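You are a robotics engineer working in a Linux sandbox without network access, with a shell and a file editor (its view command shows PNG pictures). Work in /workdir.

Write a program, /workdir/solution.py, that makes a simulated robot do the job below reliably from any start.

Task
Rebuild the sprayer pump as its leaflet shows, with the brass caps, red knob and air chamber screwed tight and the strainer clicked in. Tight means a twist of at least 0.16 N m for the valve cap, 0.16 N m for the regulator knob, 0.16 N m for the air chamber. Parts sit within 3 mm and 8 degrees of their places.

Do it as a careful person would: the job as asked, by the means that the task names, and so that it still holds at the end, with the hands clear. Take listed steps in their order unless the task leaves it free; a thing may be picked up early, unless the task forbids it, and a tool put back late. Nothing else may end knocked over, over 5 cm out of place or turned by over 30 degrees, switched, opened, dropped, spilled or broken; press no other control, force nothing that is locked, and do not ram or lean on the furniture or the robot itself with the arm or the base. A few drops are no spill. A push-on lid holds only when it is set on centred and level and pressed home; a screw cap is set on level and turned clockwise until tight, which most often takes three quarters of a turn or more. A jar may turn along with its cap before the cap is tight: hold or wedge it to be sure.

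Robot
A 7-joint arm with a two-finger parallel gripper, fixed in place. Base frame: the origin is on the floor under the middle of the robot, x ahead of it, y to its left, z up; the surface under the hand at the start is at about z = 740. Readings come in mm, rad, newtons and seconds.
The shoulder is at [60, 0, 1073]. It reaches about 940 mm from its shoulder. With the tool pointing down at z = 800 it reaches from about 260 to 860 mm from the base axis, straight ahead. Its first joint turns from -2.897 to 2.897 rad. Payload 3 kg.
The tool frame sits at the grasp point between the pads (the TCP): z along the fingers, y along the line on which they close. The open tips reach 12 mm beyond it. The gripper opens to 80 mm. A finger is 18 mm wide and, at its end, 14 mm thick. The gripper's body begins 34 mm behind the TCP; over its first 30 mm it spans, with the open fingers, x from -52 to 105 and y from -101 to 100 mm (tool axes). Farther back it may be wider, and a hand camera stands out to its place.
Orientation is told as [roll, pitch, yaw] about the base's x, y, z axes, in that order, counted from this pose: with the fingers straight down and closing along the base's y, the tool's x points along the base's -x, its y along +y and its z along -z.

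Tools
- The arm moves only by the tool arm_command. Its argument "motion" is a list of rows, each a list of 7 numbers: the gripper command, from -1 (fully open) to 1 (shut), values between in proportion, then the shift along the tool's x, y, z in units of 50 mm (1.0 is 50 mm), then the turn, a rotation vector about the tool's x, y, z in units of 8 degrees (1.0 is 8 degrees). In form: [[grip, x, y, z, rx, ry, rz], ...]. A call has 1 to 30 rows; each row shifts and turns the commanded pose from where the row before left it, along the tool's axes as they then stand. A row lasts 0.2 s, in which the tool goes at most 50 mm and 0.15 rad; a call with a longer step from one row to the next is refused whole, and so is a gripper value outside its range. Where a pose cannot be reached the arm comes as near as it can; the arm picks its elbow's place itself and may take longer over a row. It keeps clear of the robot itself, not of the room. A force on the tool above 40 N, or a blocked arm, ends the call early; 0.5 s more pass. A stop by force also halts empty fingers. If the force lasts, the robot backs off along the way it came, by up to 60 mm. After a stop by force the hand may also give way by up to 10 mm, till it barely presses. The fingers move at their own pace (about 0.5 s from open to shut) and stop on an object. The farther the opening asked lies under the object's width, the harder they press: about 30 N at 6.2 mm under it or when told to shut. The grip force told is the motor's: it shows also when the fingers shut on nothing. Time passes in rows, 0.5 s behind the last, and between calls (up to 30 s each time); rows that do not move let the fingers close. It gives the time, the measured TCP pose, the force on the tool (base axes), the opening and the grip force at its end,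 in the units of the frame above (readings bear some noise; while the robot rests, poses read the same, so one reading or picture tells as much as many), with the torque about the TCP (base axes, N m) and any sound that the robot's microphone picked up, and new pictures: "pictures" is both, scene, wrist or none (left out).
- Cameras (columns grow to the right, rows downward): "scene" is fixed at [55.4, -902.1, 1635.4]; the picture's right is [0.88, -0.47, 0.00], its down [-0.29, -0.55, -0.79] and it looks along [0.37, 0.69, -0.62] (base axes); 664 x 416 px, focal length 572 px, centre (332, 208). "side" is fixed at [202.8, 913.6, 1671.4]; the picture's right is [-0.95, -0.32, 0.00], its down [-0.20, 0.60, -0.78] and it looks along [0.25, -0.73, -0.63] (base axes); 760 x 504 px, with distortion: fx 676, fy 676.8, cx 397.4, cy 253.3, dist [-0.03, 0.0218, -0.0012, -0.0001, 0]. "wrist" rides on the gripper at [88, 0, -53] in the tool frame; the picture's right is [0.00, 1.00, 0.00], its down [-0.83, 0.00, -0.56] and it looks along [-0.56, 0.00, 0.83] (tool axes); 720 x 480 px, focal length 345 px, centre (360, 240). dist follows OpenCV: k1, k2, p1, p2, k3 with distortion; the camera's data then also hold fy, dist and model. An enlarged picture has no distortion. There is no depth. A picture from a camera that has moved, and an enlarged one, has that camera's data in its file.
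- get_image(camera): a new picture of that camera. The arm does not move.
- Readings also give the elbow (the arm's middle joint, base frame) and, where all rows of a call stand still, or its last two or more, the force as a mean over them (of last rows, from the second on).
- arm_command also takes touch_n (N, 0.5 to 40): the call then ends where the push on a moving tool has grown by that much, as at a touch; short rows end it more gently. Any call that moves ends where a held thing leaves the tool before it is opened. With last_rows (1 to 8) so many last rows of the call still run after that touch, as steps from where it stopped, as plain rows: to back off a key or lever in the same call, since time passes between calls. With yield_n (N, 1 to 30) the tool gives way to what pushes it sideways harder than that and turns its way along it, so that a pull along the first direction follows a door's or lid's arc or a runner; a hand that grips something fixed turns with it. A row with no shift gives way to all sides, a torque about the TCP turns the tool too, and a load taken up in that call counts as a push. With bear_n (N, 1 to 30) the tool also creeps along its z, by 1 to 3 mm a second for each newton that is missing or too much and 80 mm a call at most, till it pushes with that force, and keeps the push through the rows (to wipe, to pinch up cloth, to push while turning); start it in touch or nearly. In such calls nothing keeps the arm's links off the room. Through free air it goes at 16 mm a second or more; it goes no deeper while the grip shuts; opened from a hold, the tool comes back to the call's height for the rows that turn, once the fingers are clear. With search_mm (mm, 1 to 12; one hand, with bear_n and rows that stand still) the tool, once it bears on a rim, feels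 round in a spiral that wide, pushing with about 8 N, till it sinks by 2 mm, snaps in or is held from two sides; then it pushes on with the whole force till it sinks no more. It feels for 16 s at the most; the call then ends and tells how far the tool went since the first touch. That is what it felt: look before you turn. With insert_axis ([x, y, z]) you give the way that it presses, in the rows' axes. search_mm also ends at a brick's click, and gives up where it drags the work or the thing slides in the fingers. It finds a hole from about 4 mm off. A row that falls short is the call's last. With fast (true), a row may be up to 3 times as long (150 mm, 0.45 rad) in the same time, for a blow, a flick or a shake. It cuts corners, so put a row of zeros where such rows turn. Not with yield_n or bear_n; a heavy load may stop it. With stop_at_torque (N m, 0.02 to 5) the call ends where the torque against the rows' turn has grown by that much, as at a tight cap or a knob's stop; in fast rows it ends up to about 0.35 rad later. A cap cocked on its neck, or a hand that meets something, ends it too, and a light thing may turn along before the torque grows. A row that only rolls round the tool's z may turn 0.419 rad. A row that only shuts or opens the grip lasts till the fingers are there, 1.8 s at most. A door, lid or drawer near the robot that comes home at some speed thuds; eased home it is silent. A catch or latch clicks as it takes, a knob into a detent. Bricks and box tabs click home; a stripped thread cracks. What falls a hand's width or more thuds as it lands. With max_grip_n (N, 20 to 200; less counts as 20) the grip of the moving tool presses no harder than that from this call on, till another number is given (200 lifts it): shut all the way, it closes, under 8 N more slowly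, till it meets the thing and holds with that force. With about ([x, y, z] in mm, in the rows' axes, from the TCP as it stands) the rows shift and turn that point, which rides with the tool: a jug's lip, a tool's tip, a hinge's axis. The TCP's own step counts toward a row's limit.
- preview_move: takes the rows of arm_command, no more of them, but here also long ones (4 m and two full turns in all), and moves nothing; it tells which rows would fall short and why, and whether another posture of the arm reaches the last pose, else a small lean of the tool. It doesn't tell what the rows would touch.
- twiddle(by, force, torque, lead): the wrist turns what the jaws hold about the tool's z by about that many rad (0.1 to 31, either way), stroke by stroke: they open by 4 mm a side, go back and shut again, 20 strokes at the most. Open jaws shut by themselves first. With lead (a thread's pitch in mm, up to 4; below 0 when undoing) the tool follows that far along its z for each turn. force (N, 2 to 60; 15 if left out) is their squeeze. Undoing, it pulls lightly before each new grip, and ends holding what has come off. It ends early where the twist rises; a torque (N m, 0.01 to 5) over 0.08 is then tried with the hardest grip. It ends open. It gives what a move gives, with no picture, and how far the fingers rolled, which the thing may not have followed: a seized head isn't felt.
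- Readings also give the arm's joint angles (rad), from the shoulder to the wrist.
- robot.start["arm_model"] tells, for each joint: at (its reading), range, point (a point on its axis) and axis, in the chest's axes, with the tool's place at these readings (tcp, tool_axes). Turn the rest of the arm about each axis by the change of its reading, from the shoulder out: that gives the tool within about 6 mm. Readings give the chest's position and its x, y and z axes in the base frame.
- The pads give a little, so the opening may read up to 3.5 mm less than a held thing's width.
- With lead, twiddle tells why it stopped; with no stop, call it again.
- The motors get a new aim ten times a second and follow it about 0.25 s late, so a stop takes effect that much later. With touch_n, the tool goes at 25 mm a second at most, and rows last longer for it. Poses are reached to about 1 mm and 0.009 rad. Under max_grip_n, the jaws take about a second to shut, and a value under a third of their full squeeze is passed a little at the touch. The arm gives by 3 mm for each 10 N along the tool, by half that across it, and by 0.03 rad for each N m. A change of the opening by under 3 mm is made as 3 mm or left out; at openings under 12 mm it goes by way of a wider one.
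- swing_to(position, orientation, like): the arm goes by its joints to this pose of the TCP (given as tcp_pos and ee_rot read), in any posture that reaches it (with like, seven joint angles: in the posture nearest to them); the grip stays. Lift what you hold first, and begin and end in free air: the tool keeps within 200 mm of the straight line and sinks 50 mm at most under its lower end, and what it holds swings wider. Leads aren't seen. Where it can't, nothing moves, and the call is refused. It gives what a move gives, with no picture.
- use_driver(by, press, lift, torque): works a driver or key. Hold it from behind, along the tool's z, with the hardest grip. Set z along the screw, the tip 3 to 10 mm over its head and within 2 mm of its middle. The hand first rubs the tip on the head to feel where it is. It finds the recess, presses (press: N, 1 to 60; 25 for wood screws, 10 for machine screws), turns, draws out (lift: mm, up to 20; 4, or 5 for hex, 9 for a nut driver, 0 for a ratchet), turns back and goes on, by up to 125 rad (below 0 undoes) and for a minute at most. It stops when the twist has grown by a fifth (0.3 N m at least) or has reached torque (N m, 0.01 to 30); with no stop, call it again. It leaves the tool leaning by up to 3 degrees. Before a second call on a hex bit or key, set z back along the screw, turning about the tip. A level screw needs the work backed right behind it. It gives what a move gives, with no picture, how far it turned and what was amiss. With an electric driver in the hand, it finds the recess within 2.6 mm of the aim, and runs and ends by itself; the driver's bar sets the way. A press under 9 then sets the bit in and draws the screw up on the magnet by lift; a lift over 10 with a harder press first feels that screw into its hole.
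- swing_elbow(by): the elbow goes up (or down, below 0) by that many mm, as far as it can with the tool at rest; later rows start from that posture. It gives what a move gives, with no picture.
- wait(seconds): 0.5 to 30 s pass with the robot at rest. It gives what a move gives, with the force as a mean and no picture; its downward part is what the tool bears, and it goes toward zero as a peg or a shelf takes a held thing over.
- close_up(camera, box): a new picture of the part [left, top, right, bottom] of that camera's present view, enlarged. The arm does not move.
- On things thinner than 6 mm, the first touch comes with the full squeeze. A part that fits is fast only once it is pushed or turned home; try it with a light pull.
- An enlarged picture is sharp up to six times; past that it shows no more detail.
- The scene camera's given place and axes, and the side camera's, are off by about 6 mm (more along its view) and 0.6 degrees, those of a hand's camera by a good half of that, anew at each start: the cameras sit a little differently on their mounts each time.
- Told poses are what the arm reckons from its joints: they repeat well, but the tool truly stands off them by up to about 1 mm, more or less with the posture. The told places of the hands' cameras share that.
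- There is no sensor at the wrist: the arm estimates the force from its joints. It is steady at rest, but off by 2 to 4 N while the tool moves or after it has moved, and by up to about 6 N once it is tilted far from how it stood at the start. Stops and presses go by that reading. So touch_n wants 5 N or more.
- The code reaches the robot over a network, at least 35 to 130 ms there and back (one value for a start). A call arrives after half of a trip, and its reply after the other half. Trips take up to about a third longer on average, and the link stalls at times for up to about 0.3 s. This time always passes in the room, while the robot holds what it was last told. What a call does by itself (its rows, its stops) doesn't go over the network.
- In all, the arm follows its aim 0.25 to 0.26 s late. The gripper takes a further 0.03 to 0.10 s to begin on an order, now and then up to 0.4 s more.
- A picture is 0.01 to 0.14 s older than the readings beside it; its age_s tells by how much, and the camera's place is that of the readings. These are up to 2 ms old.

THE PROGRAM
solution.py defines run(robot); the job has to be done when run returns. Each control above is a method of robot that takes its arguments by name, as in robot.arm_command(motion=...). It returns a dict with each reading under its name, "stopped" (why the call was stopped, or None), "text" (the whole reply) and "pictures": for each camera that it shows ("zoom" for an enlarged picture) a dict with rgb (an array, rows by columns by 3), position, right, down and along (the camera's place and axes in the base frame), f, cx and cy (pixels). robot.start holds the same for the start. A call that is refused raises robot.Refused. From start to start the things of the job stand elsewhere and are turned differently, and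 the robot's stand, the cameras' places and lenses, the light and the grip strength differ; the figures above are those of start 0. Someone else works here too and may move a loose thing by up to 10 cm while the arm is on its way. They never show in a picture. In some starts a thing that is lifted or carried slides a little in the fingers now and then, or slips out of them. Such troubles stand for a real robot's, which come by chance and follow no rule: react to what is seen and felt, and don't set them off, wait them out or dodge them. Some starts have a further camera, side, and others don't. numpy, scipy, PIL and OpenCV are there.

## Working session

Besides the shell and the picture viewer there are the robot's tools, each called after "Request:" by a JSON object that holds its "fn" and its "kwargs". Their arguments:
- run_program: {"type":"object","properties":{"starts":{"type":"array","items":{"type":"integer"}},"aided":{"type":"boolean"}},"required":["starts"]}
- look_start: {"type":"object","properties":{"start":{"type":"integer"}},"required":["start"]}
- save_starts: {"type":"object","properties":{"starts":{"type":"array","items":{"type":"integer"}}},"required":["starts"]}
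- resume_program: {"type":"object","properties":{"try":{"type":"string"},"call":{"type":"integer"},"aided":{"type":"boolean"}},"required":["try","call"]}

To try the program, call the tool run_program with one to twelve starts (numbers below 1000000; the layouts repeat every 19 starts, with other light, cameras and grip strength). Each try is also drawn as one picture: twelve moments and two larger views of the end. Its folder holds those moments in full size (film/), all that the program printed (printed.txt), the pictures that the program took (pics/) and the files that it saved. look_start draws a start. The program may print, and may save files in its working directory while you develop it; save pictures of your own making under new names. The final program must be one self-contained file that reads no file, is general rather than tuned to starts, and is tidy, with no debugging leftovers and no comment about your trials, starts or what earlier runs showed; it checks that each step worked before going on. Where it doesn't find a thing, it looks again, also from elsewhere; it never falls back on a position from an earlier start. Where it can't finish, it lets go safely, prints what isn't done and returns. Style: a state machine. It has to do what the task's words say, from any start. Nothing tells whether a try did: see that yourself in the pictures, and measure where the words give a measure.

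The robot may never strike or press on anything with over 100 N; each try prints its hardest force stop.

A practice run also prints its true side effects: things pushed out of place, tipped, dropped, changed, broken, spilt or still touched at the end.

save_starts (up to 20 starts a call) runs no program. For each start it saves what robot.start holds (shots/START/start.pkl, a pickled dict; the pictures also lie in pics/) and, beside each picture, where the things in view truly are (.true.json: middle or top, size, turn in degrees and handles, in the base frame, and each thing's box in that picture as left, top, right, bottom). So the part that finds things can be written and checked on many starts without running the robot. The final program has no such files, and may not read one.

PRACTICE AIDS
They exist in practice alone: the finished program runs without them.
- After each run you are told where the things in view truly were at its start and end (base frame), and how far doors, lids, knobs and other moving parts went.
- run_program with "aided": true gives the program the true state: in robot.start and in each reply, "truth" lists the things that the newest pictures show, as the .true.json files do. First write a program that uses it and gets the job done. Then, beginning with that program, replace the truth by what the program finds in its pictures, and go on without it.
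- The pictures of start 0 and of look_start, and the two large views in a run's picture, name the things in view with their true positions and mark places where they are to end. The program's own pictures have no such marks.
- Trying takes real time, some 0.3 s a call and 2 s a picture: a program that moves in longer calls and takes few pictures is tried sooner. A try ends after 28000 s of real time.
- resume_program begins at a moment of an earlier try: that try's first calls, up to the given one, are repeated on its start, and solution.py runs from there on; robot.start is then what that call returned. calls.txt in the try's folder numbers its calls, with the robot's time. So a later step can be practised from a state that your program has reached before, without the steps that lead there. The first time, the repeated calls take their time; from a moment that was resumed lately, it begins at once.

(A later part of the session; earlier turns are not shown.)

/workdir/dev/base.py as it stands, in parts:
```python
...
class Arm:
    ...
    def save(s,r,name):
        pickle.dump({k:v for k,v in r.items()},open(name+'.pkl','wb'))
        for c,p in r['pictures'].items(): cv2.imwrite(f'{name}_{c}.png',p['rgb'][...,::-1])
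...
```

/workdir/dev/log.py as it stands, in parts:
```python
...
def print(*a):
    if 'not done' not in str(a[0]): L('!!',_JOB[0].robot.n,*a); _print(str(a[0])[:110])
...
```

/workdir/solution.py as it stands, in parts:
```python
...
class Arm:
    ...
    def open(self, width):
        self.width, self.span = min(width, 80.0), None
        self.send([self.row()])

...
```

Request:
{"fn": "run_program", "kwargs": {"starts": [83,84,85,86,87,88,89,90,91,92,93,94]}}

```text
start 83: the program ran to its end; ended at 1916 s after 1121 calls; force stops 0; side effects: none; picture: runs/037_start83/film.png
truly, at the start (base frame, mm): valve seat middle [550.0, 258.0, 744.0], turned 143.0 degrees; valve ball middle [450.0, 373.0, 748.0], turned -177.0 degrees; valve seat middle [527.0, 318.0, 744.0], turned -115.0 degrees; valve ball middle [392.0, 791.0, 748.0], turned 3.0 degrees; valve seat middle [318.0, 543.0, 744.0], turned 101.0 degrees; valve ball middle [736.0, 445.0, 748.0], turned 49.0 degrees; valve seat middle [414.0, 706.0, 744.0], turned -43.0 degrees; valve ball middle [406.0, 754.0, 748.0], turned 26.0 degrees; valve cage middle [631.0, 529.0, 751.0], turned 25.0 degrees; valve cage middle [685.0, 484.0, 751.0], turned -69.0 degrees; valve cage middle [369.0, 405.0, 751.0], turned -179.0 degrees; regulator plunger middle [464.0, 438.0, 754.0], turned -118.0 degrees; regulator spring middle [472.0, 691.0, 751.0], turned 179.0 degrees; sealing ring middle [718.0, 315.0, 757.0], turned -45.0 degrees; valve cap middle [592.0, 152.0, 751.0], turned -139.0 degrees; valve cap middle [907.0, 220.0, 751.0], turned 135.0 degrees
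truly, at the end (base frame, mm): valve seat middle [559.0, 403.0, 766.0], turned 148.0 degrees; valve ball middle [514.0, 448.0, 776.0], turned -179.0 degrees; valve seat middle [604.0, 358.0, 766.0], turned -113.0 degrees; valve ball middle [556.0, 502.0, 776.0], turned 18.0 degrees; valve seat middle [514.0, 448.0, 766.0], turned 103.0 degrees; valve ball middle [559.0, 403.0, 776.0], turned 50.0 degrees; valve seat middle [556.0, 502.0, 766.0], turned -68.0 degrees; valve ball middle [604.0, 358.0, 776.0], turned 15.0 degrees; valve cage middle [514.0, 448.0, 782.0], turned 27.0 degrees; valve cage middle [605.0, 358.0, 782.0], turned -72.0 degrees; valve cage middle [559.0, 403.0, 782.0], turned 178.0 degrees; regulator plunger middle [555.0, 501.0, 798.0], turned -114.0 degrees; regulator spring middle [555.0, 501.0, 805.0], turned 158.0 degrees; sealing ring middle [607.0, 452.0, 777.0], turned -41.0 degrees; valve cap middle [513.0, 448.0, 786.0], turned -137.0 degrees; valve cap middle [604.0, 358.0, 786.0], turned 135.0 degrees
insert: the regulator knob does not go in
insert: the part has slipped out of the fingers

start 84: the program ran to its end; ended at 1668 s after 919 calls; force stops 0; side effects: none; picture: runs/037_start84/film.png
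truly, at the start (base frame, mm): valve seat middle [575.0, 302.0, 744.0], turned 104.0 degrees; valve ball middle [511.0, -45.0, 748.0], turned 85.0 degrees; valve seat middle [696.0, 333.0, 744.0], turned -82.0 degrees; valve ball middle [539.0, 23.0, 748.0], turned 8.0 degrees; valve seat middle [543.0, 85.0, 744.0], turned 33.0 degrees; valve ball middle [712.0, 228.0, 748.0], turned 95.0 degrees; valve seat middle [505.0, 315.0, 744.0], turned -68.0 degrees; valve ball middle [538.0, 130.0, 748.0], turned 11.0 degrees; valve cage middle [590.0, 181.0, 751.0], turned -85.0 degrees; valve cage middle [401.0, 241.0, 751.0], turned 20.0 degrees; valve cage middle [738.0, 151.0, 751.0], turned 20.0 degrees; regulator plunger middle [504.0, 215.0, 754.0], turned -74.0 degrees; regulator spring middle [874.0, 210.0, 751.0], turned -172.0 degrees; sealing ring middle [680.0, -235.0, 757.0], turned -90.0 degrees; valve cap middle [776.0, 81.0, 751.0], turned 49.0 degrees; valve cap middle [606.0, -289.0, 751.0], turned -112.0 degrees
truly, at the end (base frame, mm): valve seat middle [630.0, 4.0, 766.0], turned 108.0 degrees; valve ball middle [698.0, 12.0, 776.0], turned 85.0 degrees; valve ball middle [630.0, -60.0, 776.0], turned 9.0 degrees; valve seat middle [630.0, -124.0, 766.0], turned 31.0 degrees; valve ball middle [630.0, -124.0, 776.0], turned 128.0 degrees; valve seat middle [630.0, -60.0, 766.0], turned -68.0 degrees; valve ball middle [630.0, 4.0, 776.0], turned 17.0 degrees; valve cage middle [630.0, 5.0, 782.0], turned -93.0 degrees; valve cage middle [630.0, -124.0, 782.0], turned 18.0 degrees; valve cage middle [630.0, -60.0, 782.0], turned 12.0 degrees; regulator plunger middle [698.0, 12.0, 798.0], turned -82.0 degrees; regulator spring middle [698.0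, 12.0, 805.0], turned -178.0 degrees; sealing ring middle [698.0, -59.0, 777.0], turned -86.0 degrees; valve cap middle [630.0, 4.0, 786.0], turned 44.0 degrees; valve cap middle [630.0, -124.0, 786.0], turned -116.0 degrees; valve cap middle [630.0, -60.0, 786.0], turned -144.0 degrees
the valve seat seems to have been moved
the valve seat is not where it was
insert: the part has slipped out of the fingers

start 85: the program ran to its end; ended at 1614 s after 876 calls; force stops 0; side effects: none; picture: runs/037_start85/film.png
truly, at the start (base frame, mm): valve seat middle [517.0, 48.0, 744.0], turned 36.0 degrees; valve ball middle [600.0, 219.0, 748.0], turned -32.0 degrees; valve seat middle [777.0, 178.0, 744.0], turned -72.0 degrees; valve ball middle [688.0, 200.0, 748.0], turned 124.0 degrees; valve seat middle [700.0, 185.0, 744.0], turned 165.0 degrees; valve ball middle [562.0, -100.0, 748.0], turned 2.0 degrees; valve seat middle [482.0, -120.0, 744.0], turned -73.0 degrees; valve ball middle [764.0, -12.0, 748.0], turned -3.0 degrees; valve cage middle [637.0, 281.0, 751.0], turned -172.0 degrees; valve cage middle [566.0, 50.0, 751.0], turned 14.0 degrees; valve cage middle [736.0, 114.0, 751.0], turned -85.0 degrees; regulator plunger middle [563.0, -34.0, 754.0], turned -175.0 degrees; regulator spring middle [710.0, 241.0, 751.0], turned -6.0 degrees; sealing ring middle [680.0, -285.0, 757.0], turned -90.0 degrees; valve cap middle [767.0, -191.0, 751.0], turned 101.0 degrees; valve cap middle [583.0, -276.0, 751.0], turned 117.0 degrees
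truly, at the end (base frame, mm): valve seat middle [630.0, -174.0, 766.0], turned 33.0 degrees; valve ball middle [630.0, -174.0, 776.0], turned -3.0 degrees; valve seat middle [630.0, -46.0, 766.0], turned -91.0 degrees; valve ball middle [630.0, -46.0, 776.0], turned 102.0 degrees; valve seat middle [698.0, -38.0, 766.0], turned 165.0 degrees; valve ball middle [630.0, -110.0, 776.0], turned 3.0 degrees; valve seat middle [630.0, -110.0, 766.0], turned -80.0 degrees; valve ball middle [698.0, -38.0, 776.0], turned -6.0 degrees; valve cage middle [630.0, -174.0, 782.0], turned -175.0 degrees; valve cage middle [630.0, -109.0, 782.0], turned 7.0 degrees; valve cage middle [630.0, -45.0, 782.0], turned -89.0 degrees; regulator plunger middle [698.0, -39.0, 798.0], turned -173.0 degrees; regulator spring middle [699.0, -39.0, 805.0], turned -8.0 degrees; sealing ring middle [698.0, -110.0, 777.0], turned -85.0 degrees; valve cap middle [630.0, -46.0, 786.0], turned 101.0 degrees; valve cap middle [630.0, -110.0, 786.0], turned 134.0 degrees

start 86: the program ran to its end; ended at 1646 s after 891 calls; force stops 0; side effects: none; picture: runs/037_start86/film.png
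truly, at the start (base frame, mm): valve seat middle [576.0, -104.0, 744.0], turned 134.0 degrees; valve ball middle [602.0, 264.0, 748.0], turned 155.0 degrees; valve seat middle [775.0, 399.0, 744.0], turned 8.0 degrees; valve ball middle [725.0, 399.0, 748.0], turned 130.0 degrees; valve seat middle [746.0, 29.0, 744.0], turned 107.0 degrees; valve ball middle [447.0, 100.0, 748.0], turned 162.0 degrees; valve seat middle [419.0, 221.0, 744.0], turned -169.0 degrees; valve ball middle [496.0, 229.0, 748.0], turned 174.0 degrees; valve cage middle [542.0, 360.0, 751.0], turned -151.0 degrees; valve cage middle [528.0, 167.0, 751.0], turned -71.0 degrees; valve cage middle [432.0, 296.0, 751.0], turned -74.0 degrees; regulator plunger middle [731.0, 315.0, 754.0], turned -87.0 degrees; regulator spring middle [489.0, 102.0, 751.0], turned 85.0 degrees; sealing ring middle [680.0, -135.0, 757.0], turned -90.0 degrees; valve cap middle [565.0, 53.0, 751.0], turned 172.0 degrees; valve cap middle [494.0, -71.0, 751.0], turned 98.0 degrees
truly, at the end (base frame, mm): valve seat middle [630.0, 40.0, 766.0], turned 126.0 degrees; valve ball middle [630.0, 104.0, 776.0], turned 145.0 degrees; valve seat middle [698.0, 112.0, 766.0], turned -1.0 degrees; valve ball middle [630.0, 40.0, 776.0], turned 132.0 degrees; valve seat middle [630.0, -24.0, 766.0], turned 106.0 degrees; valve ball middle [630.0, -24.0, 776.0], turned 75.0 degrees; valve seat middle [630.0, 104.0, 766.0], turned -169.0 degrees; valve ball middle [698.0, 112.0, 776.0], turned 159.0 degrees; valve cage middle [631.0, -23.0, 782.0], turned -150.0 degrees; valve cage middle [630.0, 104.0, 782.0], turned -70.0 degrees; valve cage middle [630.0, 40.0, 782.0], turned -78.0 degrees; regulator plunger middle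 [699.0, 112.0, 798.0], turned -91.0 degrees; regulator spring middle [700.0, 112.0, 805.0], turned 82.0 degrees; sealing ring middle [697.0, 40.0, 777.0], turned -81.0 degrees; valve cap middle [630.0, 104.0, 786.0], turned 177.0 degrees; valve cap middle [630.0, -24.0, 786.0], turned 76.0 degrees

start 87: the program ran to its end; ended at 1683 s after 933 calls; force stops 0; side effects: none; picture: runs/037_start87/film.png
truly, at the start (base frame, mm): valve seat middle [903.0, 147.0, 744.0], turned -120.0 degrees; valve ball middle [506.0, -162.0, 748.0], turned -151.0 degrees; valve seat middle [766.0, -244.0, 744.0], turned -132.0 degrees; valve ball middle [725.0, -84.0, 748.0], turned -117.0 degrees; valve seat middle [721.0, 182.0, 744.0], turned 31.0 degrees; valve ball middle [461.0, -73.0, 748.0], turned 160.0 degrees; valve seat middle [779.0, 88.0, 744.0], turned -112.0 degrees; valve ball middle [674.0, -48.0, 748.0], turned -90.0 degrees; valve cage middle [734.0, -4.0, 751.0], turned -24.0 degrees; valve cage middle [496.0, 128.0, 751.0], turned -52.0 degrees; valve cage middle [467.0, -121.0, 751.0], turned -31.0 degrees; regulator plunger middle [585.0, 160.0, 754.0], turned -144.0 degrees; regulator spring middle [709.0, 111.0, 751.0], turned 35.0 degrees; sealing ring middle [680.0, -385.0, 757.0], turned -90.0 degrees; valve cap middle [582.0, -482.0, 751.0], turned -118.0 degrees; valve cap middle [749.0, -493.0, 751.0], turned -143.0 degrees
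truly, at the end (base frame, mm): valve seat middle [698.0, -138.0, 766.0], turned -99.0 degrees; valve ball middle [630.0, -146.0, 776.0], turned -144.0 degrees; valve seat middle [630.0, -146.0, 766.0], turned -125.0 degrees; valve seat middle [630.0, -274.0, 766.0], turned 25.0 degrees; valve ball middle [630.0, -210.0, 776.0], turned 157.0 degrees; valve seat middle [630.0, -210.0, 766.0], turned -115.0 degrees; valve ball middle [698.0, -138.0, 776.0], turned -86.0 degrees; valve cage middle [631.0, -210.0, 782.0], turned -25.0 degrees; valve cage middle [630.0, -274.0, 782.0], turned -55.0 degrees; valve cage middle [631.0, -146.0, 782.0], turned -28.0 degrees; regulator plunger middle [697.0, -138.0, 798.0], turned -142.0 degrees; regulator spring middle [697.0, -138.0, 805.0], turned 33.0 degrees; sealing ring middle [697.0, -210.0, 777.0], turned -90.0 degrees; valve cap middle [630.0, -146.0, 786.0], turned -110.0 degrees; valve cap middle [630.0, -274.0, 786.0], turned -162.0 degrees; valve cap middle [630.0, -210.0, 786.0], turned 101.0 degrees

start 88: the program ran to its end; ended at 1554 s after 888 calls; force stops 0; side effects: none; picture: runs/037_start88/film.png
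truly, at the start (base frame, mm): valve seat middle [584.0, 111.0, 744.0], turned 57.0 degrees; valve ball middle [597.0, 209.0, 748.0], turned 127.0 degrees; valve seat middle [594.0, 460.0, 744.0], turned 70.0 degrees; valve ball middle [492.0, 342.0, 748.0], turned -88.0 degrees; valve seat middle [578.0, 391.0, 744.0], turned 144.0 degrees; valve ball middle [539.0, 411.0, 748.0], turned 99.0 degrees; valve seat middle [642.0, 460.0, 744.0], turned 83.0 degrees; valve ball middle [495.0, 381.0, 748.0], turned -155.0 degrees; valve cage middle [580.0, 283.0, 751.0], turned -131.0 degrees; valve cage middle [778.0, 257.0, 751.0], turned -148.0 degrees; valve cage middle [760.0, 44.0, 751.0], turned 120.0 degrees; regulator plunger middle [776.0, 206.0, 754.0], turned -75.0 degrees; regulator spring middle [665.0, 213.0, 751.0], turned 15.0 degrees; sealing ring middle [680.0, -85.0, 757.0], turned -90.0 degrees; valve cap middle [669.0, -283.0, 751.0], turned -75.0 degrees; valve cap middle [525.0, 77.0, 751.0], turned -23.0 degrees
truly, at the end (base frame, mm): valve seat middle [698.0, 162.0, 766.0], turned 58.0 degrees; valve ball middle [698.0, 162.0, 776.0], turned 132.0 degrees; valve seat middle [630.0, 154.0, 766.0], turned 64.0 degrees; valve ball middle [630.0, 90.0, 776.0], turned -71.0 degrees; valve seat middle [630.0, 26.0, 766.0], turned 159.0 degrees; valve ball middle [630.0, 154.0, 776.0], turned 100.0 degrees; valve seat middle [630.0, 90.0, 766.0], turned 89.0 degrees; valve ball middle [630.0, 26.0, 776.0], turned -144.0 degrees; valve cage middle [630.0, 155.0, 782.0], turned -134.0 degrees; valve cage middle [630.0, 90.0, 782.0], turned -148.0 degrees; valve cage middle [630.0, 26.0, 782.0], turned 118.0 degrees; regulator plunger middle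 [698.0, 163.0, 798.0], turned -80.0 degrees; regulator spring middle [699.0, 163.0, 805.0], turned 10.0 degrees; sealing ring middle [698.0, 90.0, 777.0], turned -81.0 degrees; valve cap middle [630.0, 90.0, 786.0], turned -79.0 degrees; valve cap middle [630.0, 154.0, 786.0], turned -27.0 degrees

start 89: the program ran to its end; ended at 1273 s after 790 calls; force stops 0; side effects: none; picture: runs/037_start89/film.png
truly, at the start (base frame, mm): valve seat middle [537.0, -218.0, 744.0], turned -120.0 degrees; valve ball middle [777.0, -370.0, 748.0], turned 141.0 degrees; valve seat middle [394.0, -409.0, 744.0], turned -113.0 degrees; valve ball middle [583.0, -127.0, 748.0], turned 42.0 degrees; valve seat middle [687.0, -368.0, 744.0], turned -95.0 degrees; valve ball middle [619.0, -490.0, 748.0], turned -168.0 degrees; valve seat middle [343.0, -248.0, 744.0], turned -180.0 degrees; valve ball middle [591.0, -387.0, 748.0], turned 104.0 degrees; valve cage middle [469.0, -610.0, 751.0], turned 104.0 degrees; valve cage middle [702.0, -153.0, 751.0], turned 167.0 degrees; valve cage middle [651.0, -449.0, 751.0], turned -7.0 degrees; regulator plunger middle [574.0, -503.0, 754.0], turned 128.0 degrees; regulator spring middle [715.0, -418.0, 751.0], turned 127.0 degrees; sealing ring middle [350.0, -612.0, 757.0], turned -135.0 degrees; valve cap middle [331.0, -357.0, 751.0], turned -178.0 degrees; valve cap middle [263.0, -490.0, 751.0], turned -95.0 degrees
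truly, at the end (base frame, mm): valve seat middle [393.0, -498.0, 766.0], turned -125.0 degrees; valve ball middle [537.0, -450.0, 776.0], turned 161.0 degrees; valve seat middle [537.0, -450.0, 766.0], turned -111.0 degrees; valve ball middle [484.0, -408.0, 776.0], turned 16.0 degrees; valve seat middle [484.0, -408.0, 766.0], turned -98.0 degrees; valve ball middle [438.0, -452.0, 776.0], turned -141.0 degrees; valve seat middle [438.0, -452.0, 766.0], turned -170.0 degrees; valve ball middle [393.0, -498.0, 776.0], turned 120.0 degrees; valve cage middle [439.0, -453.0, 782.0], turned 99.0 degrees; valve cage middle [243.0, -167.0, 751.0], turned -13.0 degrees; valve cage middle [483.0, -408.0, 782.0], turned -14.0 degrees; regulator plunger middle [574.0, -503.0, 754.0], turned 128.0 degrees; regulator spring middle [715.0, -418.0, 751.0], turned 127.0 degrees; sealing ring middle [350.0, -612.0, 757.0], turned -135.0 degrees; valve cap middle [331.0, -357.0, 751.0], turned -178.0 degrees; valve cap middle [263.0, -490.0, 751.0], turned -95.0 degrees
insert: the part has slipped out of the fingers
pick: there is no free way
pick: there is no free way
pick: there is no free way
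pick: there is no free way
rescue: there is no free way
pick: there is no free way
rescue: there is no free way
pick: there is no free way
rescue: there is no free way
choose: no valve cage is in sight
the valve cage is not at its port
choose: no valve cage is in sight
the valve cage is not at its port
choose: no valve cage is in sight
not done: the valve cage at the valve 3 port
not done: the valve cap at the valve 1 port
not done: the valve cap at the valve 2 port
not done: the valve cap at the valve 3 port
not done: the regulator plunger at the regulator port
not done: the regulator spring at the regulator port
not done: the regulator knob at the regulator port
not done: the strainer at the inlet port
not done: the sealing ring at the chamber port
not done: the air chamber at the chamber port

start 90: the program ran to its end; ended at 1754 s after 932 calls; force stops 0; side effects: none; picture: runs/037_start90/film.png
truly, at the start (base frame, mm): valve seat middle [702.0, 326.0, 744.0], turned 23.0 degrees; valve ball middle [752.0, 413.0, 748.0], turned -99.0 degrees; valve seat middle [511.0, 199.0, 744.0], turned 79.0 degrees; valve ball middle [579.0, 96.0, 748.0], turned -35.0 degrees; valve seat middle [846.0, 317.0, 744.0], turned 66.0 degrees; valve ball middle [507.0, 379.0, 748.0], turned -69.0 degrees; valve seat middle [474.0, 440.0, 744.0], turned 154.0 degrees; valve ball middle [786.0, -14.0, 748.0], turned -166.0 degrees; valve cage middle [756.0, 309.0, 751.0], turned -124.0 degrees; valve cage middle [805.0, 349.0, 751.0], turned -93.0 degrees; valve cage middle [557.0, 172.0, 751.0], turned 179.0 degrees; regulator plunger middle [514.0, 10.0, 754.0], turned -58.0 degrees; regulator spring middle [754.0, 99.0, 751.0], turned 86.0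 degrees; sealing ring middle [680.0, -135.0, 757.0], turned -90.0 degrees; valve cap middle [744.0, 190.0, 751.0], turned -175.0 degrees; valve cap middle [624.0, -286.0, 751.0], turned -57.0 degrees
truly, at the end (base frame, mm): valve seat middle [630.0, 104.0, 766.0], turned 21.0 degrees; valve ball middle [698.0, 112.0, 776.0], turned -102.0 degrees; valve seat middle [630.0, 40.0, 766.0], turned 59.0 degrees; valve ball middle [630.0, -24.0, 776.0], turned -49.0 degrees; valve seat middle [698.0, 112.0, 766.0], turned 50.0 degrees; valve ball middle [630.0, 104.0, 776.0], turned -71.0 degrees; valve seat middle [630.0, -24.0, 766.0], turned 151.0 degrees; valve ball middle [630.0, 40.0, 776.0], turned 160.0 degrees; valve cage middle [630.0, 40.0, 782.0], turned -124.0 degrees; valve cage middle [630.0, -24.0, 782.0], turned -91.0 degrees; valve cage middle [630.0, 104.0, 782.0], turned -179.0 degrees; regulator plunger middle [699.0, 112.0, 798.0], turned -62.0 degrees; regulator spring middle [700.0, 112.0, 805.0], turned 88.0 degrees; sealing ring middle [698.0, 40.0, 777.0], turned -82.0 degrees; valve cap middle [630.0, 104.0, 786.0], turned -180.0 degrees; valve cap middle [630.0, 40.0, 786.0], turned -66.0 degrees

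start 91: the program ran to its end; ended at 1600 s after 899 calls; force stops 0; side effects: none; picture: runs/037_start91/film.png
truly, at the start (base frame, mm): valve seat middle [621.0, -277.0, 744.0], turned -56.0 degrees; valve ball middle [552.0, 115.0, 748.0], turned 169.0 degrees; valve seat middle [512.0, 161.0, 744.0], turned -114.0 degrees; valve ball middle [742.0, 57.0, 748.0], turned -86.0 degrees; valve seat middle [737.0, 211.0, 744.0], turned -71.0 degrees; valve ball middle [596.0, 200.0, 748.0], turned 60.0 degrees; valve seat middle [538.0, 314.0, 744.0], turned 32.0 degrees; valve ball middle [820.0, -50.0, 748.0], turned -114.0 degrees; valve cage middle [587.0, 251.0, 751.0], turned -132.0 degrees; valve cage middle [407.0, 137.0, 751.0], turned 88.0 degrees; valve cage middle [535.0, -24.0, 751.0], turned -25.0 degrees; regulator plunger middle [557.0, 97.0, 754.0], turned 56.0 degrees; regulator spring middle [716.0, 331.0, 751.0], turned -144.0 degrees; sealing ring middle [680.0, -235.0, 757.0], turned -90.0 degrees; valve cap middle [504.0, -131.0, 751.0], turned -163.0 degrees; valve cap middle [784.0, -293.0, 751.0], turned 12.0 degrees
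truly, at the end (base frame, mm): valve seat middle [698.0, 12.0, 766.0], turned -50.0 degrees; valve ball middle [630.0, -60.0, 776.0], turned -123.0 degrees; valve seat middle [630.0, -60.0, 766.0], turned -125.0 degrees; valve ball middle [630.0, -124.0, 776.0], turned -97.0 degrees; valve seat middle [630.0, 4.0, 766.0], turned -84.0 degrees; valve ball middle [630.0, 4.0, 776.0], turned 162.0 degrees; valve seat middle [630.0, -124.0, 766.0], turned 27.0 degrees; valve ball middle [698.0, 12.0, 776.0], turned 63.0 degrees; valve cage middle [630.0, 4.0, 782.0], turned -137.0 degrees; valve cage middle [631.0, -124.0, 782.0], turned 84.0 degrees; valve cage middle [631.0, -60.0, 782.0], turned -28.0 degrees; regulator plunger middle [698.0, 12.0, 798.0], turned 58.0 degrees; regulator spring middle [698.0, 10.0, 805.0], turned -150.0 degrees; sealing ring middle [698.0, -60.0, 777.0], turned -86.0 degrees; valve cap middle [630.0, 4.0, 786.0], turned -155.0 degrees; valve cap middle [630.0, -124.0, 786.0], turned 1.0 degrees

start 92: the program ran to its end; ended at 1721 s after 932 calls; force stops 0; side effects: none; picture: runs/037_start92/film.png
truly, at the start (base frame, mm): valve seat middle [691.0, 161.0, 744.0], turned -30.0 degrees; valve ball middle [515.0, 209.0, 748.0], turned 28.0 degrees; valve seat middle [762.0, 146.0, 744.0], turned -149.0 degrees; valve ball middle [745.0, 56.0, 748.0], turned -62.0 degrees; valve seat middle [563.0, 9.0, 744.0], turned 148.0 degrees; valve ball middle [535.0, 164.0, 748.0], turned -123.0 degrees; valve seat middle [706.0, 259.0, 744.0], turned -69.0 degrees; valve ball middle [605.0, 162.0, 748.0], turned -170.0 degrees; valve cage middle [771.0, 266.0, 751.0], turned -172.0 degrees; valve cage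 middle [745.0, 317.0, 751.0], turned 171.0 degrees; valve cage middle [765.0, 201.0, 751.0], turned -66.0 degrees; regulator plunger middle [797.0, 53.0, 754.0], turned 81.0 degrees; regulator spring middle [442.0, 219.0, 751.0], turned -109.0 degrees; sealing ring middle [680.0, -235.0, 757.0], turned -90.0 degrees; valve cap middle [508.0, -7.0, 751.0], turned 21.0 degrees; valve cap middle [577.0, -200.0, 751.0], turned -115.0 degrees
truly, at the end (base frame, mm): valve seat middle [630.0, 4.0, 766.0], turned -28.0 degrees; valve ball middle [630.0, 4.0, 776.0], turned 55.0 degrees; valve seat middle [630.0, -124.0, 766.0], turned -152.0 degrees; valve ball middle [698.0, 12.0, 776.0], turned -150.0 degrees; valve seat middle [698.0, 12.0, 766.0], turned 144.0 degrees; valve ball middle [630.0, -124.0, 776.0], turned -129.0 degrees; valve ball middle [630.0, -60.0, 776.0], turned -172.0 degrees; valve cage middle [630.0, 4.0, 782.0], turned -171.0 degrees; valve cage middle [630.0, -124.0, 782.0], turned -74.0 degrees; regulator plunger middle [698.0, 13.0, 798.0], turned 91.0 degrees; regulator spring middle [699.0, 13.0, 805.0], turned -107.0 degrees; sealing ring middle [698.0, -59.0, 777.0], turned -86.0 degrees; valve cap middle [630.0, 4.0, 786.0], turned 24.0 degrees; valve cap middle [630.0, -60.0, 786.0], turned -87.0 degrees; valve cap middle [630.0, -124.0, 786.0], turned 145.0 degrees; regulator knob middle [698.0, 12.0, 802.0], turned 171.0 degrees
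the strainer is not where it was

start 93: the program ran to its end; ended at 1669 s after 917 calls; force stops 0; side effects: none; picture: runs/037_start93/film.png
truly, at the start (base frame, mm): valve seat middle [536.0, 213.0, 744.0], turned 10.0 degrees; valve ball middle [779.0, 206.0, 748.0], turned 66.0 degrees; valve seat middle [565.0, -114.0, 744.0], turned -72.0 degrees; valve ball middle [563.0, 284.0, 748.0], turned 114.0 degrees; valve seat middle [709.0, 223.0, 744.0], turned -167.0 degrees; valve ball middle [569.0, -208.0, 748.0], turned 158.0 degrees; valve seat middle [532.0, -14.0, 744.0], turned 84.0 degrees; valve ball middle [826.0, 362.0, 748.0], turned 98.0 degrees; valve cage middle [642.0, 375.0, 751.0], turned 38.0 degrees; valve cage middle [776.0, 92.0, 751.0], turned -4.0 degrees; valve cage middle [428.0, 55.0, 751.0], turned -47.0 degrees; regulator plunger middle [755.0, -155.0, 754.0], turned -29.0 degrees; regulator spring middle [733.0, 287.0, 751.0], turned 95.0 degrees; sealing ring middle [680.0, -185.0, 757.0], turned -90.0 degrees; valve cap middle [785.0, -354.0, 751.0], turned -75.0 degrees; valve cap middle [572.0, -353.0, 751.0], turned -93.0 degrees
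truly, at the end (base frame, mm): valve seat middle [630.0, -10.0, 766.0], turned -4.0 degrees; valve ball middle [630.0, -74.0, 776.0], turned 59.0 degrees; valve seat middle [698.0, 62.0, 766.0], turned -85.0 degrees; valve ball middle [630.0, 54.0, 776.0], turned 103.0 degrees; valve seat middle [630.0, 54.0, 766.0], turned -172.0 degrees; valve ball middle [630.0, -10.0, 776.0], turned -177.0 degrees; valve seat middle [630.0, -74.0, 766.0], turned 83.0 degrees; valve ball middle [698.0, 62.0, 776.0], turned -156.0 degrees; valve cage middle [631.0, -10.0, 782.0], turned 32.0 degrees; valve cage middle [630.0, 54.0, 782.0], turned -6.0 degrees; valve cage middle [630.0, -74.0, 782.0], turned -53.0 degrees; regulator plunger middle [698.0, 61.0, 798.0], turned -16.0 degrees; regulator spring middle [699.0, 61.0, 805.0], turned 86.0 degrees; sealing ring middle [698.0, -10.0, 777.0], turned -83.0 degrees; valve cap middle [630.0, -74.0, 786.0], turned -76.0 degrees; valve cap middle [630.0, -10.0, 786.0], turned -92.0 degrees
the valve cage seems to have been moved
the valve cage is not where it was

start 94: the program ran to its end; ended at 1663 s after 926 calls; force stops 1, the hardest at 40 N; side effects: none; picture: runs/037_start94/film.png
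truly, at the start (base frame, mm): valve seat middle [538.0, -155.0, 744.0], turned -10.0 degrees; valve ball middle [603.0, 174.0, 748.0], turned -47.0 degrees; valve seat middle [774.0, 58.0, 744.0], turned 98.0 degrees; valve ball middle [772.0, 272.0, 748.0], turned 166.0 degrees; valve seat middle [750.0, 252.0, 744.0], turned 72.0 degrees; valve ball middle [578.0, 4.0, 748.0], turned -123.0 degrees; valve seat middle [438.0, 209.0, 744.0], turned -95.0 degrees; valve ball middle [735.0, 209.0, 748.0], turned 33.0 degrees; valve cage middle [814.0, 242.0, 751.0], turned 22.0 degrees; valve cage middle [567.0, 109.0, 751.0], turned -47.0 degrees; valve cage middle [859.0, 247.0, 751.0], turned -4.0 degrees; regulator plunger middle [600.0, 287.0, 754.0], turned -162.0 degrees; regulator spring middle [591.0, 226.0, 751.0], turned -8.0 degrees; sealing ring middle [680.0, -285.0, 757.0], turned -90.0 degrees; valve cap middle [509.0, -63.0, 751.0], turned -169.0 degrees; valve cap middle [585.0, -484.0, 751.0], turned -165.0 degrees
truly, at the end (base frame, mm): valve seat middle [630.0, -174.0, 766.0], turned 3.0 degrees; valve ball middle [630.0, -174.0, 776.0], turned -143.0 degrees; valve seat middle [630.0, -46.0, 766.0], turned 100.0 degrees; valve ball middle [698.0, -37.0, 776.0], turned -166.0 degrees; valve seat middle [698.0, -37.0, 766.0], turned 51.0 degrees; valve ball middle [630.0, -110.0, 776.0], turned -118.0 degrees; valve seat middle [630.0, -110.0, 766.0], turned -93.0 degrees; valve ball middle [630.0, -46.0, 776.0], turned 35.0 degrees; valve cage middle [630.0, -110.0, 782.0], turned -18.0 degrees; valve cage middle [630.0, -46.0, 782.0], turned -54.0 degrees; valve cage middle [630.0, -174.0, 782.0], turned -19.0 degrees; regulator plunger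 middle [698.0, -39.0, 798.0], turned -162.0 degrees; regulator spring middle [698.0, -40.0, 805.0], turned -15.0 degrees; sealing ring middle [698.0, -109.0, 777.0], turned -86.0 degrees; valve cap middle [630.0, -46.0, 786.0], turned -166.0 degrees; valve cap middle [630.0, -174.0, 786.0], turned -158.0 degrees
insert: the part has slipped out of the fingers
the valve cap seems to have been moved
the valve cap is not where it was
```

```bash
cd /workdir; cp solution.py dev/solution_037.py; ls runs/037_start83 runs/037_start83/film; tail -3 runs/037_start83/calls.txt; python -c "
from PIL import Image; print(Image.open('/workdir/runs/037_start83/film.png').size)"
```

```text
runs/037_start83:
calls.txt
film
film.png
pics
printed.txt
solution.py

runs/037_start83/film:
00_0s.png
01_56s.png
02_104s.png
03_174s.png
04_271s.png
05_420s.png
06_687s.png
07_855s.png
08_1065s.png
09_1311s.png
10_1617s.png
11_1916s.png
1119 1913.5 s swing_to
1120 1914.4 s arm_command
1121 1915.8 s arm_command
(1280, 1000)
```

View /workdir/runs/037_start83/film.png

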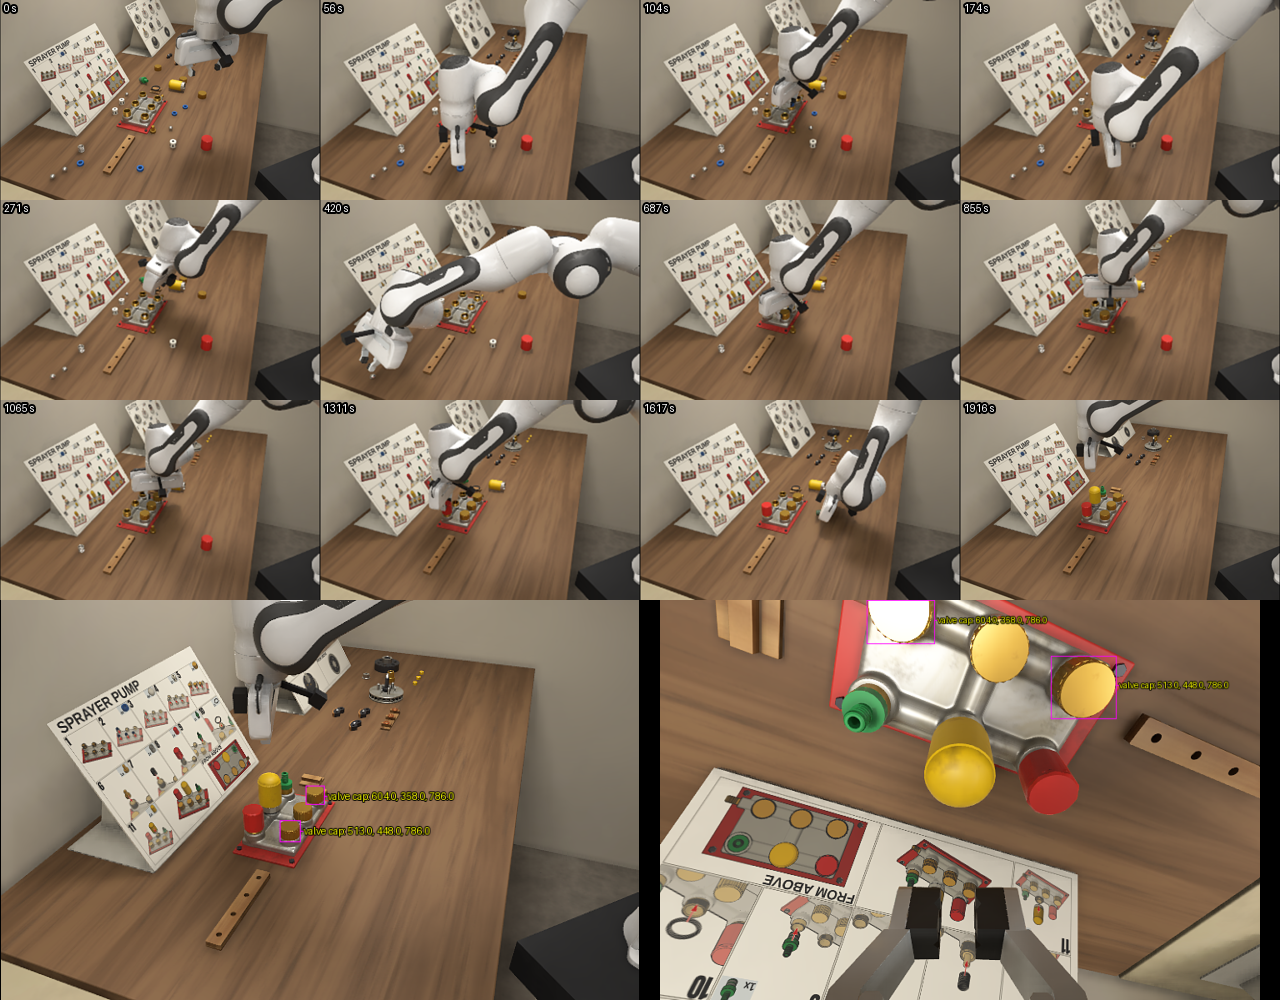

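```bash
cd /workdir && ls runs | tail -15
```

```text
036_start80
036_start81
036_start82
037_start83
037_start84
037_start85
037_start86
037_start87
037_start88
037_start89
037_start90
037_start91
037_start92
037_start93
037_start94
```

```bash
cd /workdir && python3 -c "
from PIL import Image, ImageDraw
ims=[]
for s in [84,85,86,87,88,90]:
    im=Image.open(f'runs/037_start{s}/film.png').convert('RGB')
    print(im.size)
    c=im.crop((640,600,1280,1000)); ImageDraw.Draw(c).text((5,380),str(s),fill=(255,0,0)); ims.append(c)
W=Image.new('RGB',(1280,1200))
for i,c in enumerate(ims): W.paste(c,((i%2)*640,(i//2)*400))
W.save('dev/m037a.png')
ims=[]
for s in [91,92,93,94,89]:
    im=Image.open(f'runs/037_start{s}/film.png').convert('RGB')
    c=im.crop((640,600,1280,1000)); ImageDraw.Draw(c).text((5,380),str(s),fill=(255,0,0)); ims.append(c)
W=Image.new('RGB',(1280,1200))
for i,c in enumerate(ims): W.paste(c,((i%2)*640,(i//2)*400))
W.save('dev/m037b.png')
"; ls runs/037_start84 runs/037_start84/film
```

```text
(1280, 1000)
(1280, 1000)
(1280, 1000)
(1280, 1000)
(1280, 1000)
(1280, 1000)
runs/037_start84:
calls.txt
film
film.png
pics
printed.txt
solution.py

runs/037_start84/film:
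00_0s.png
01_59s.png
02_103s.png
03_177s.png
04_273s.png
05_379s.png
06_581s.png
07_760s.png
08_940s.png
09_1172s.png
10_1373s.png
11_1668s.png
```

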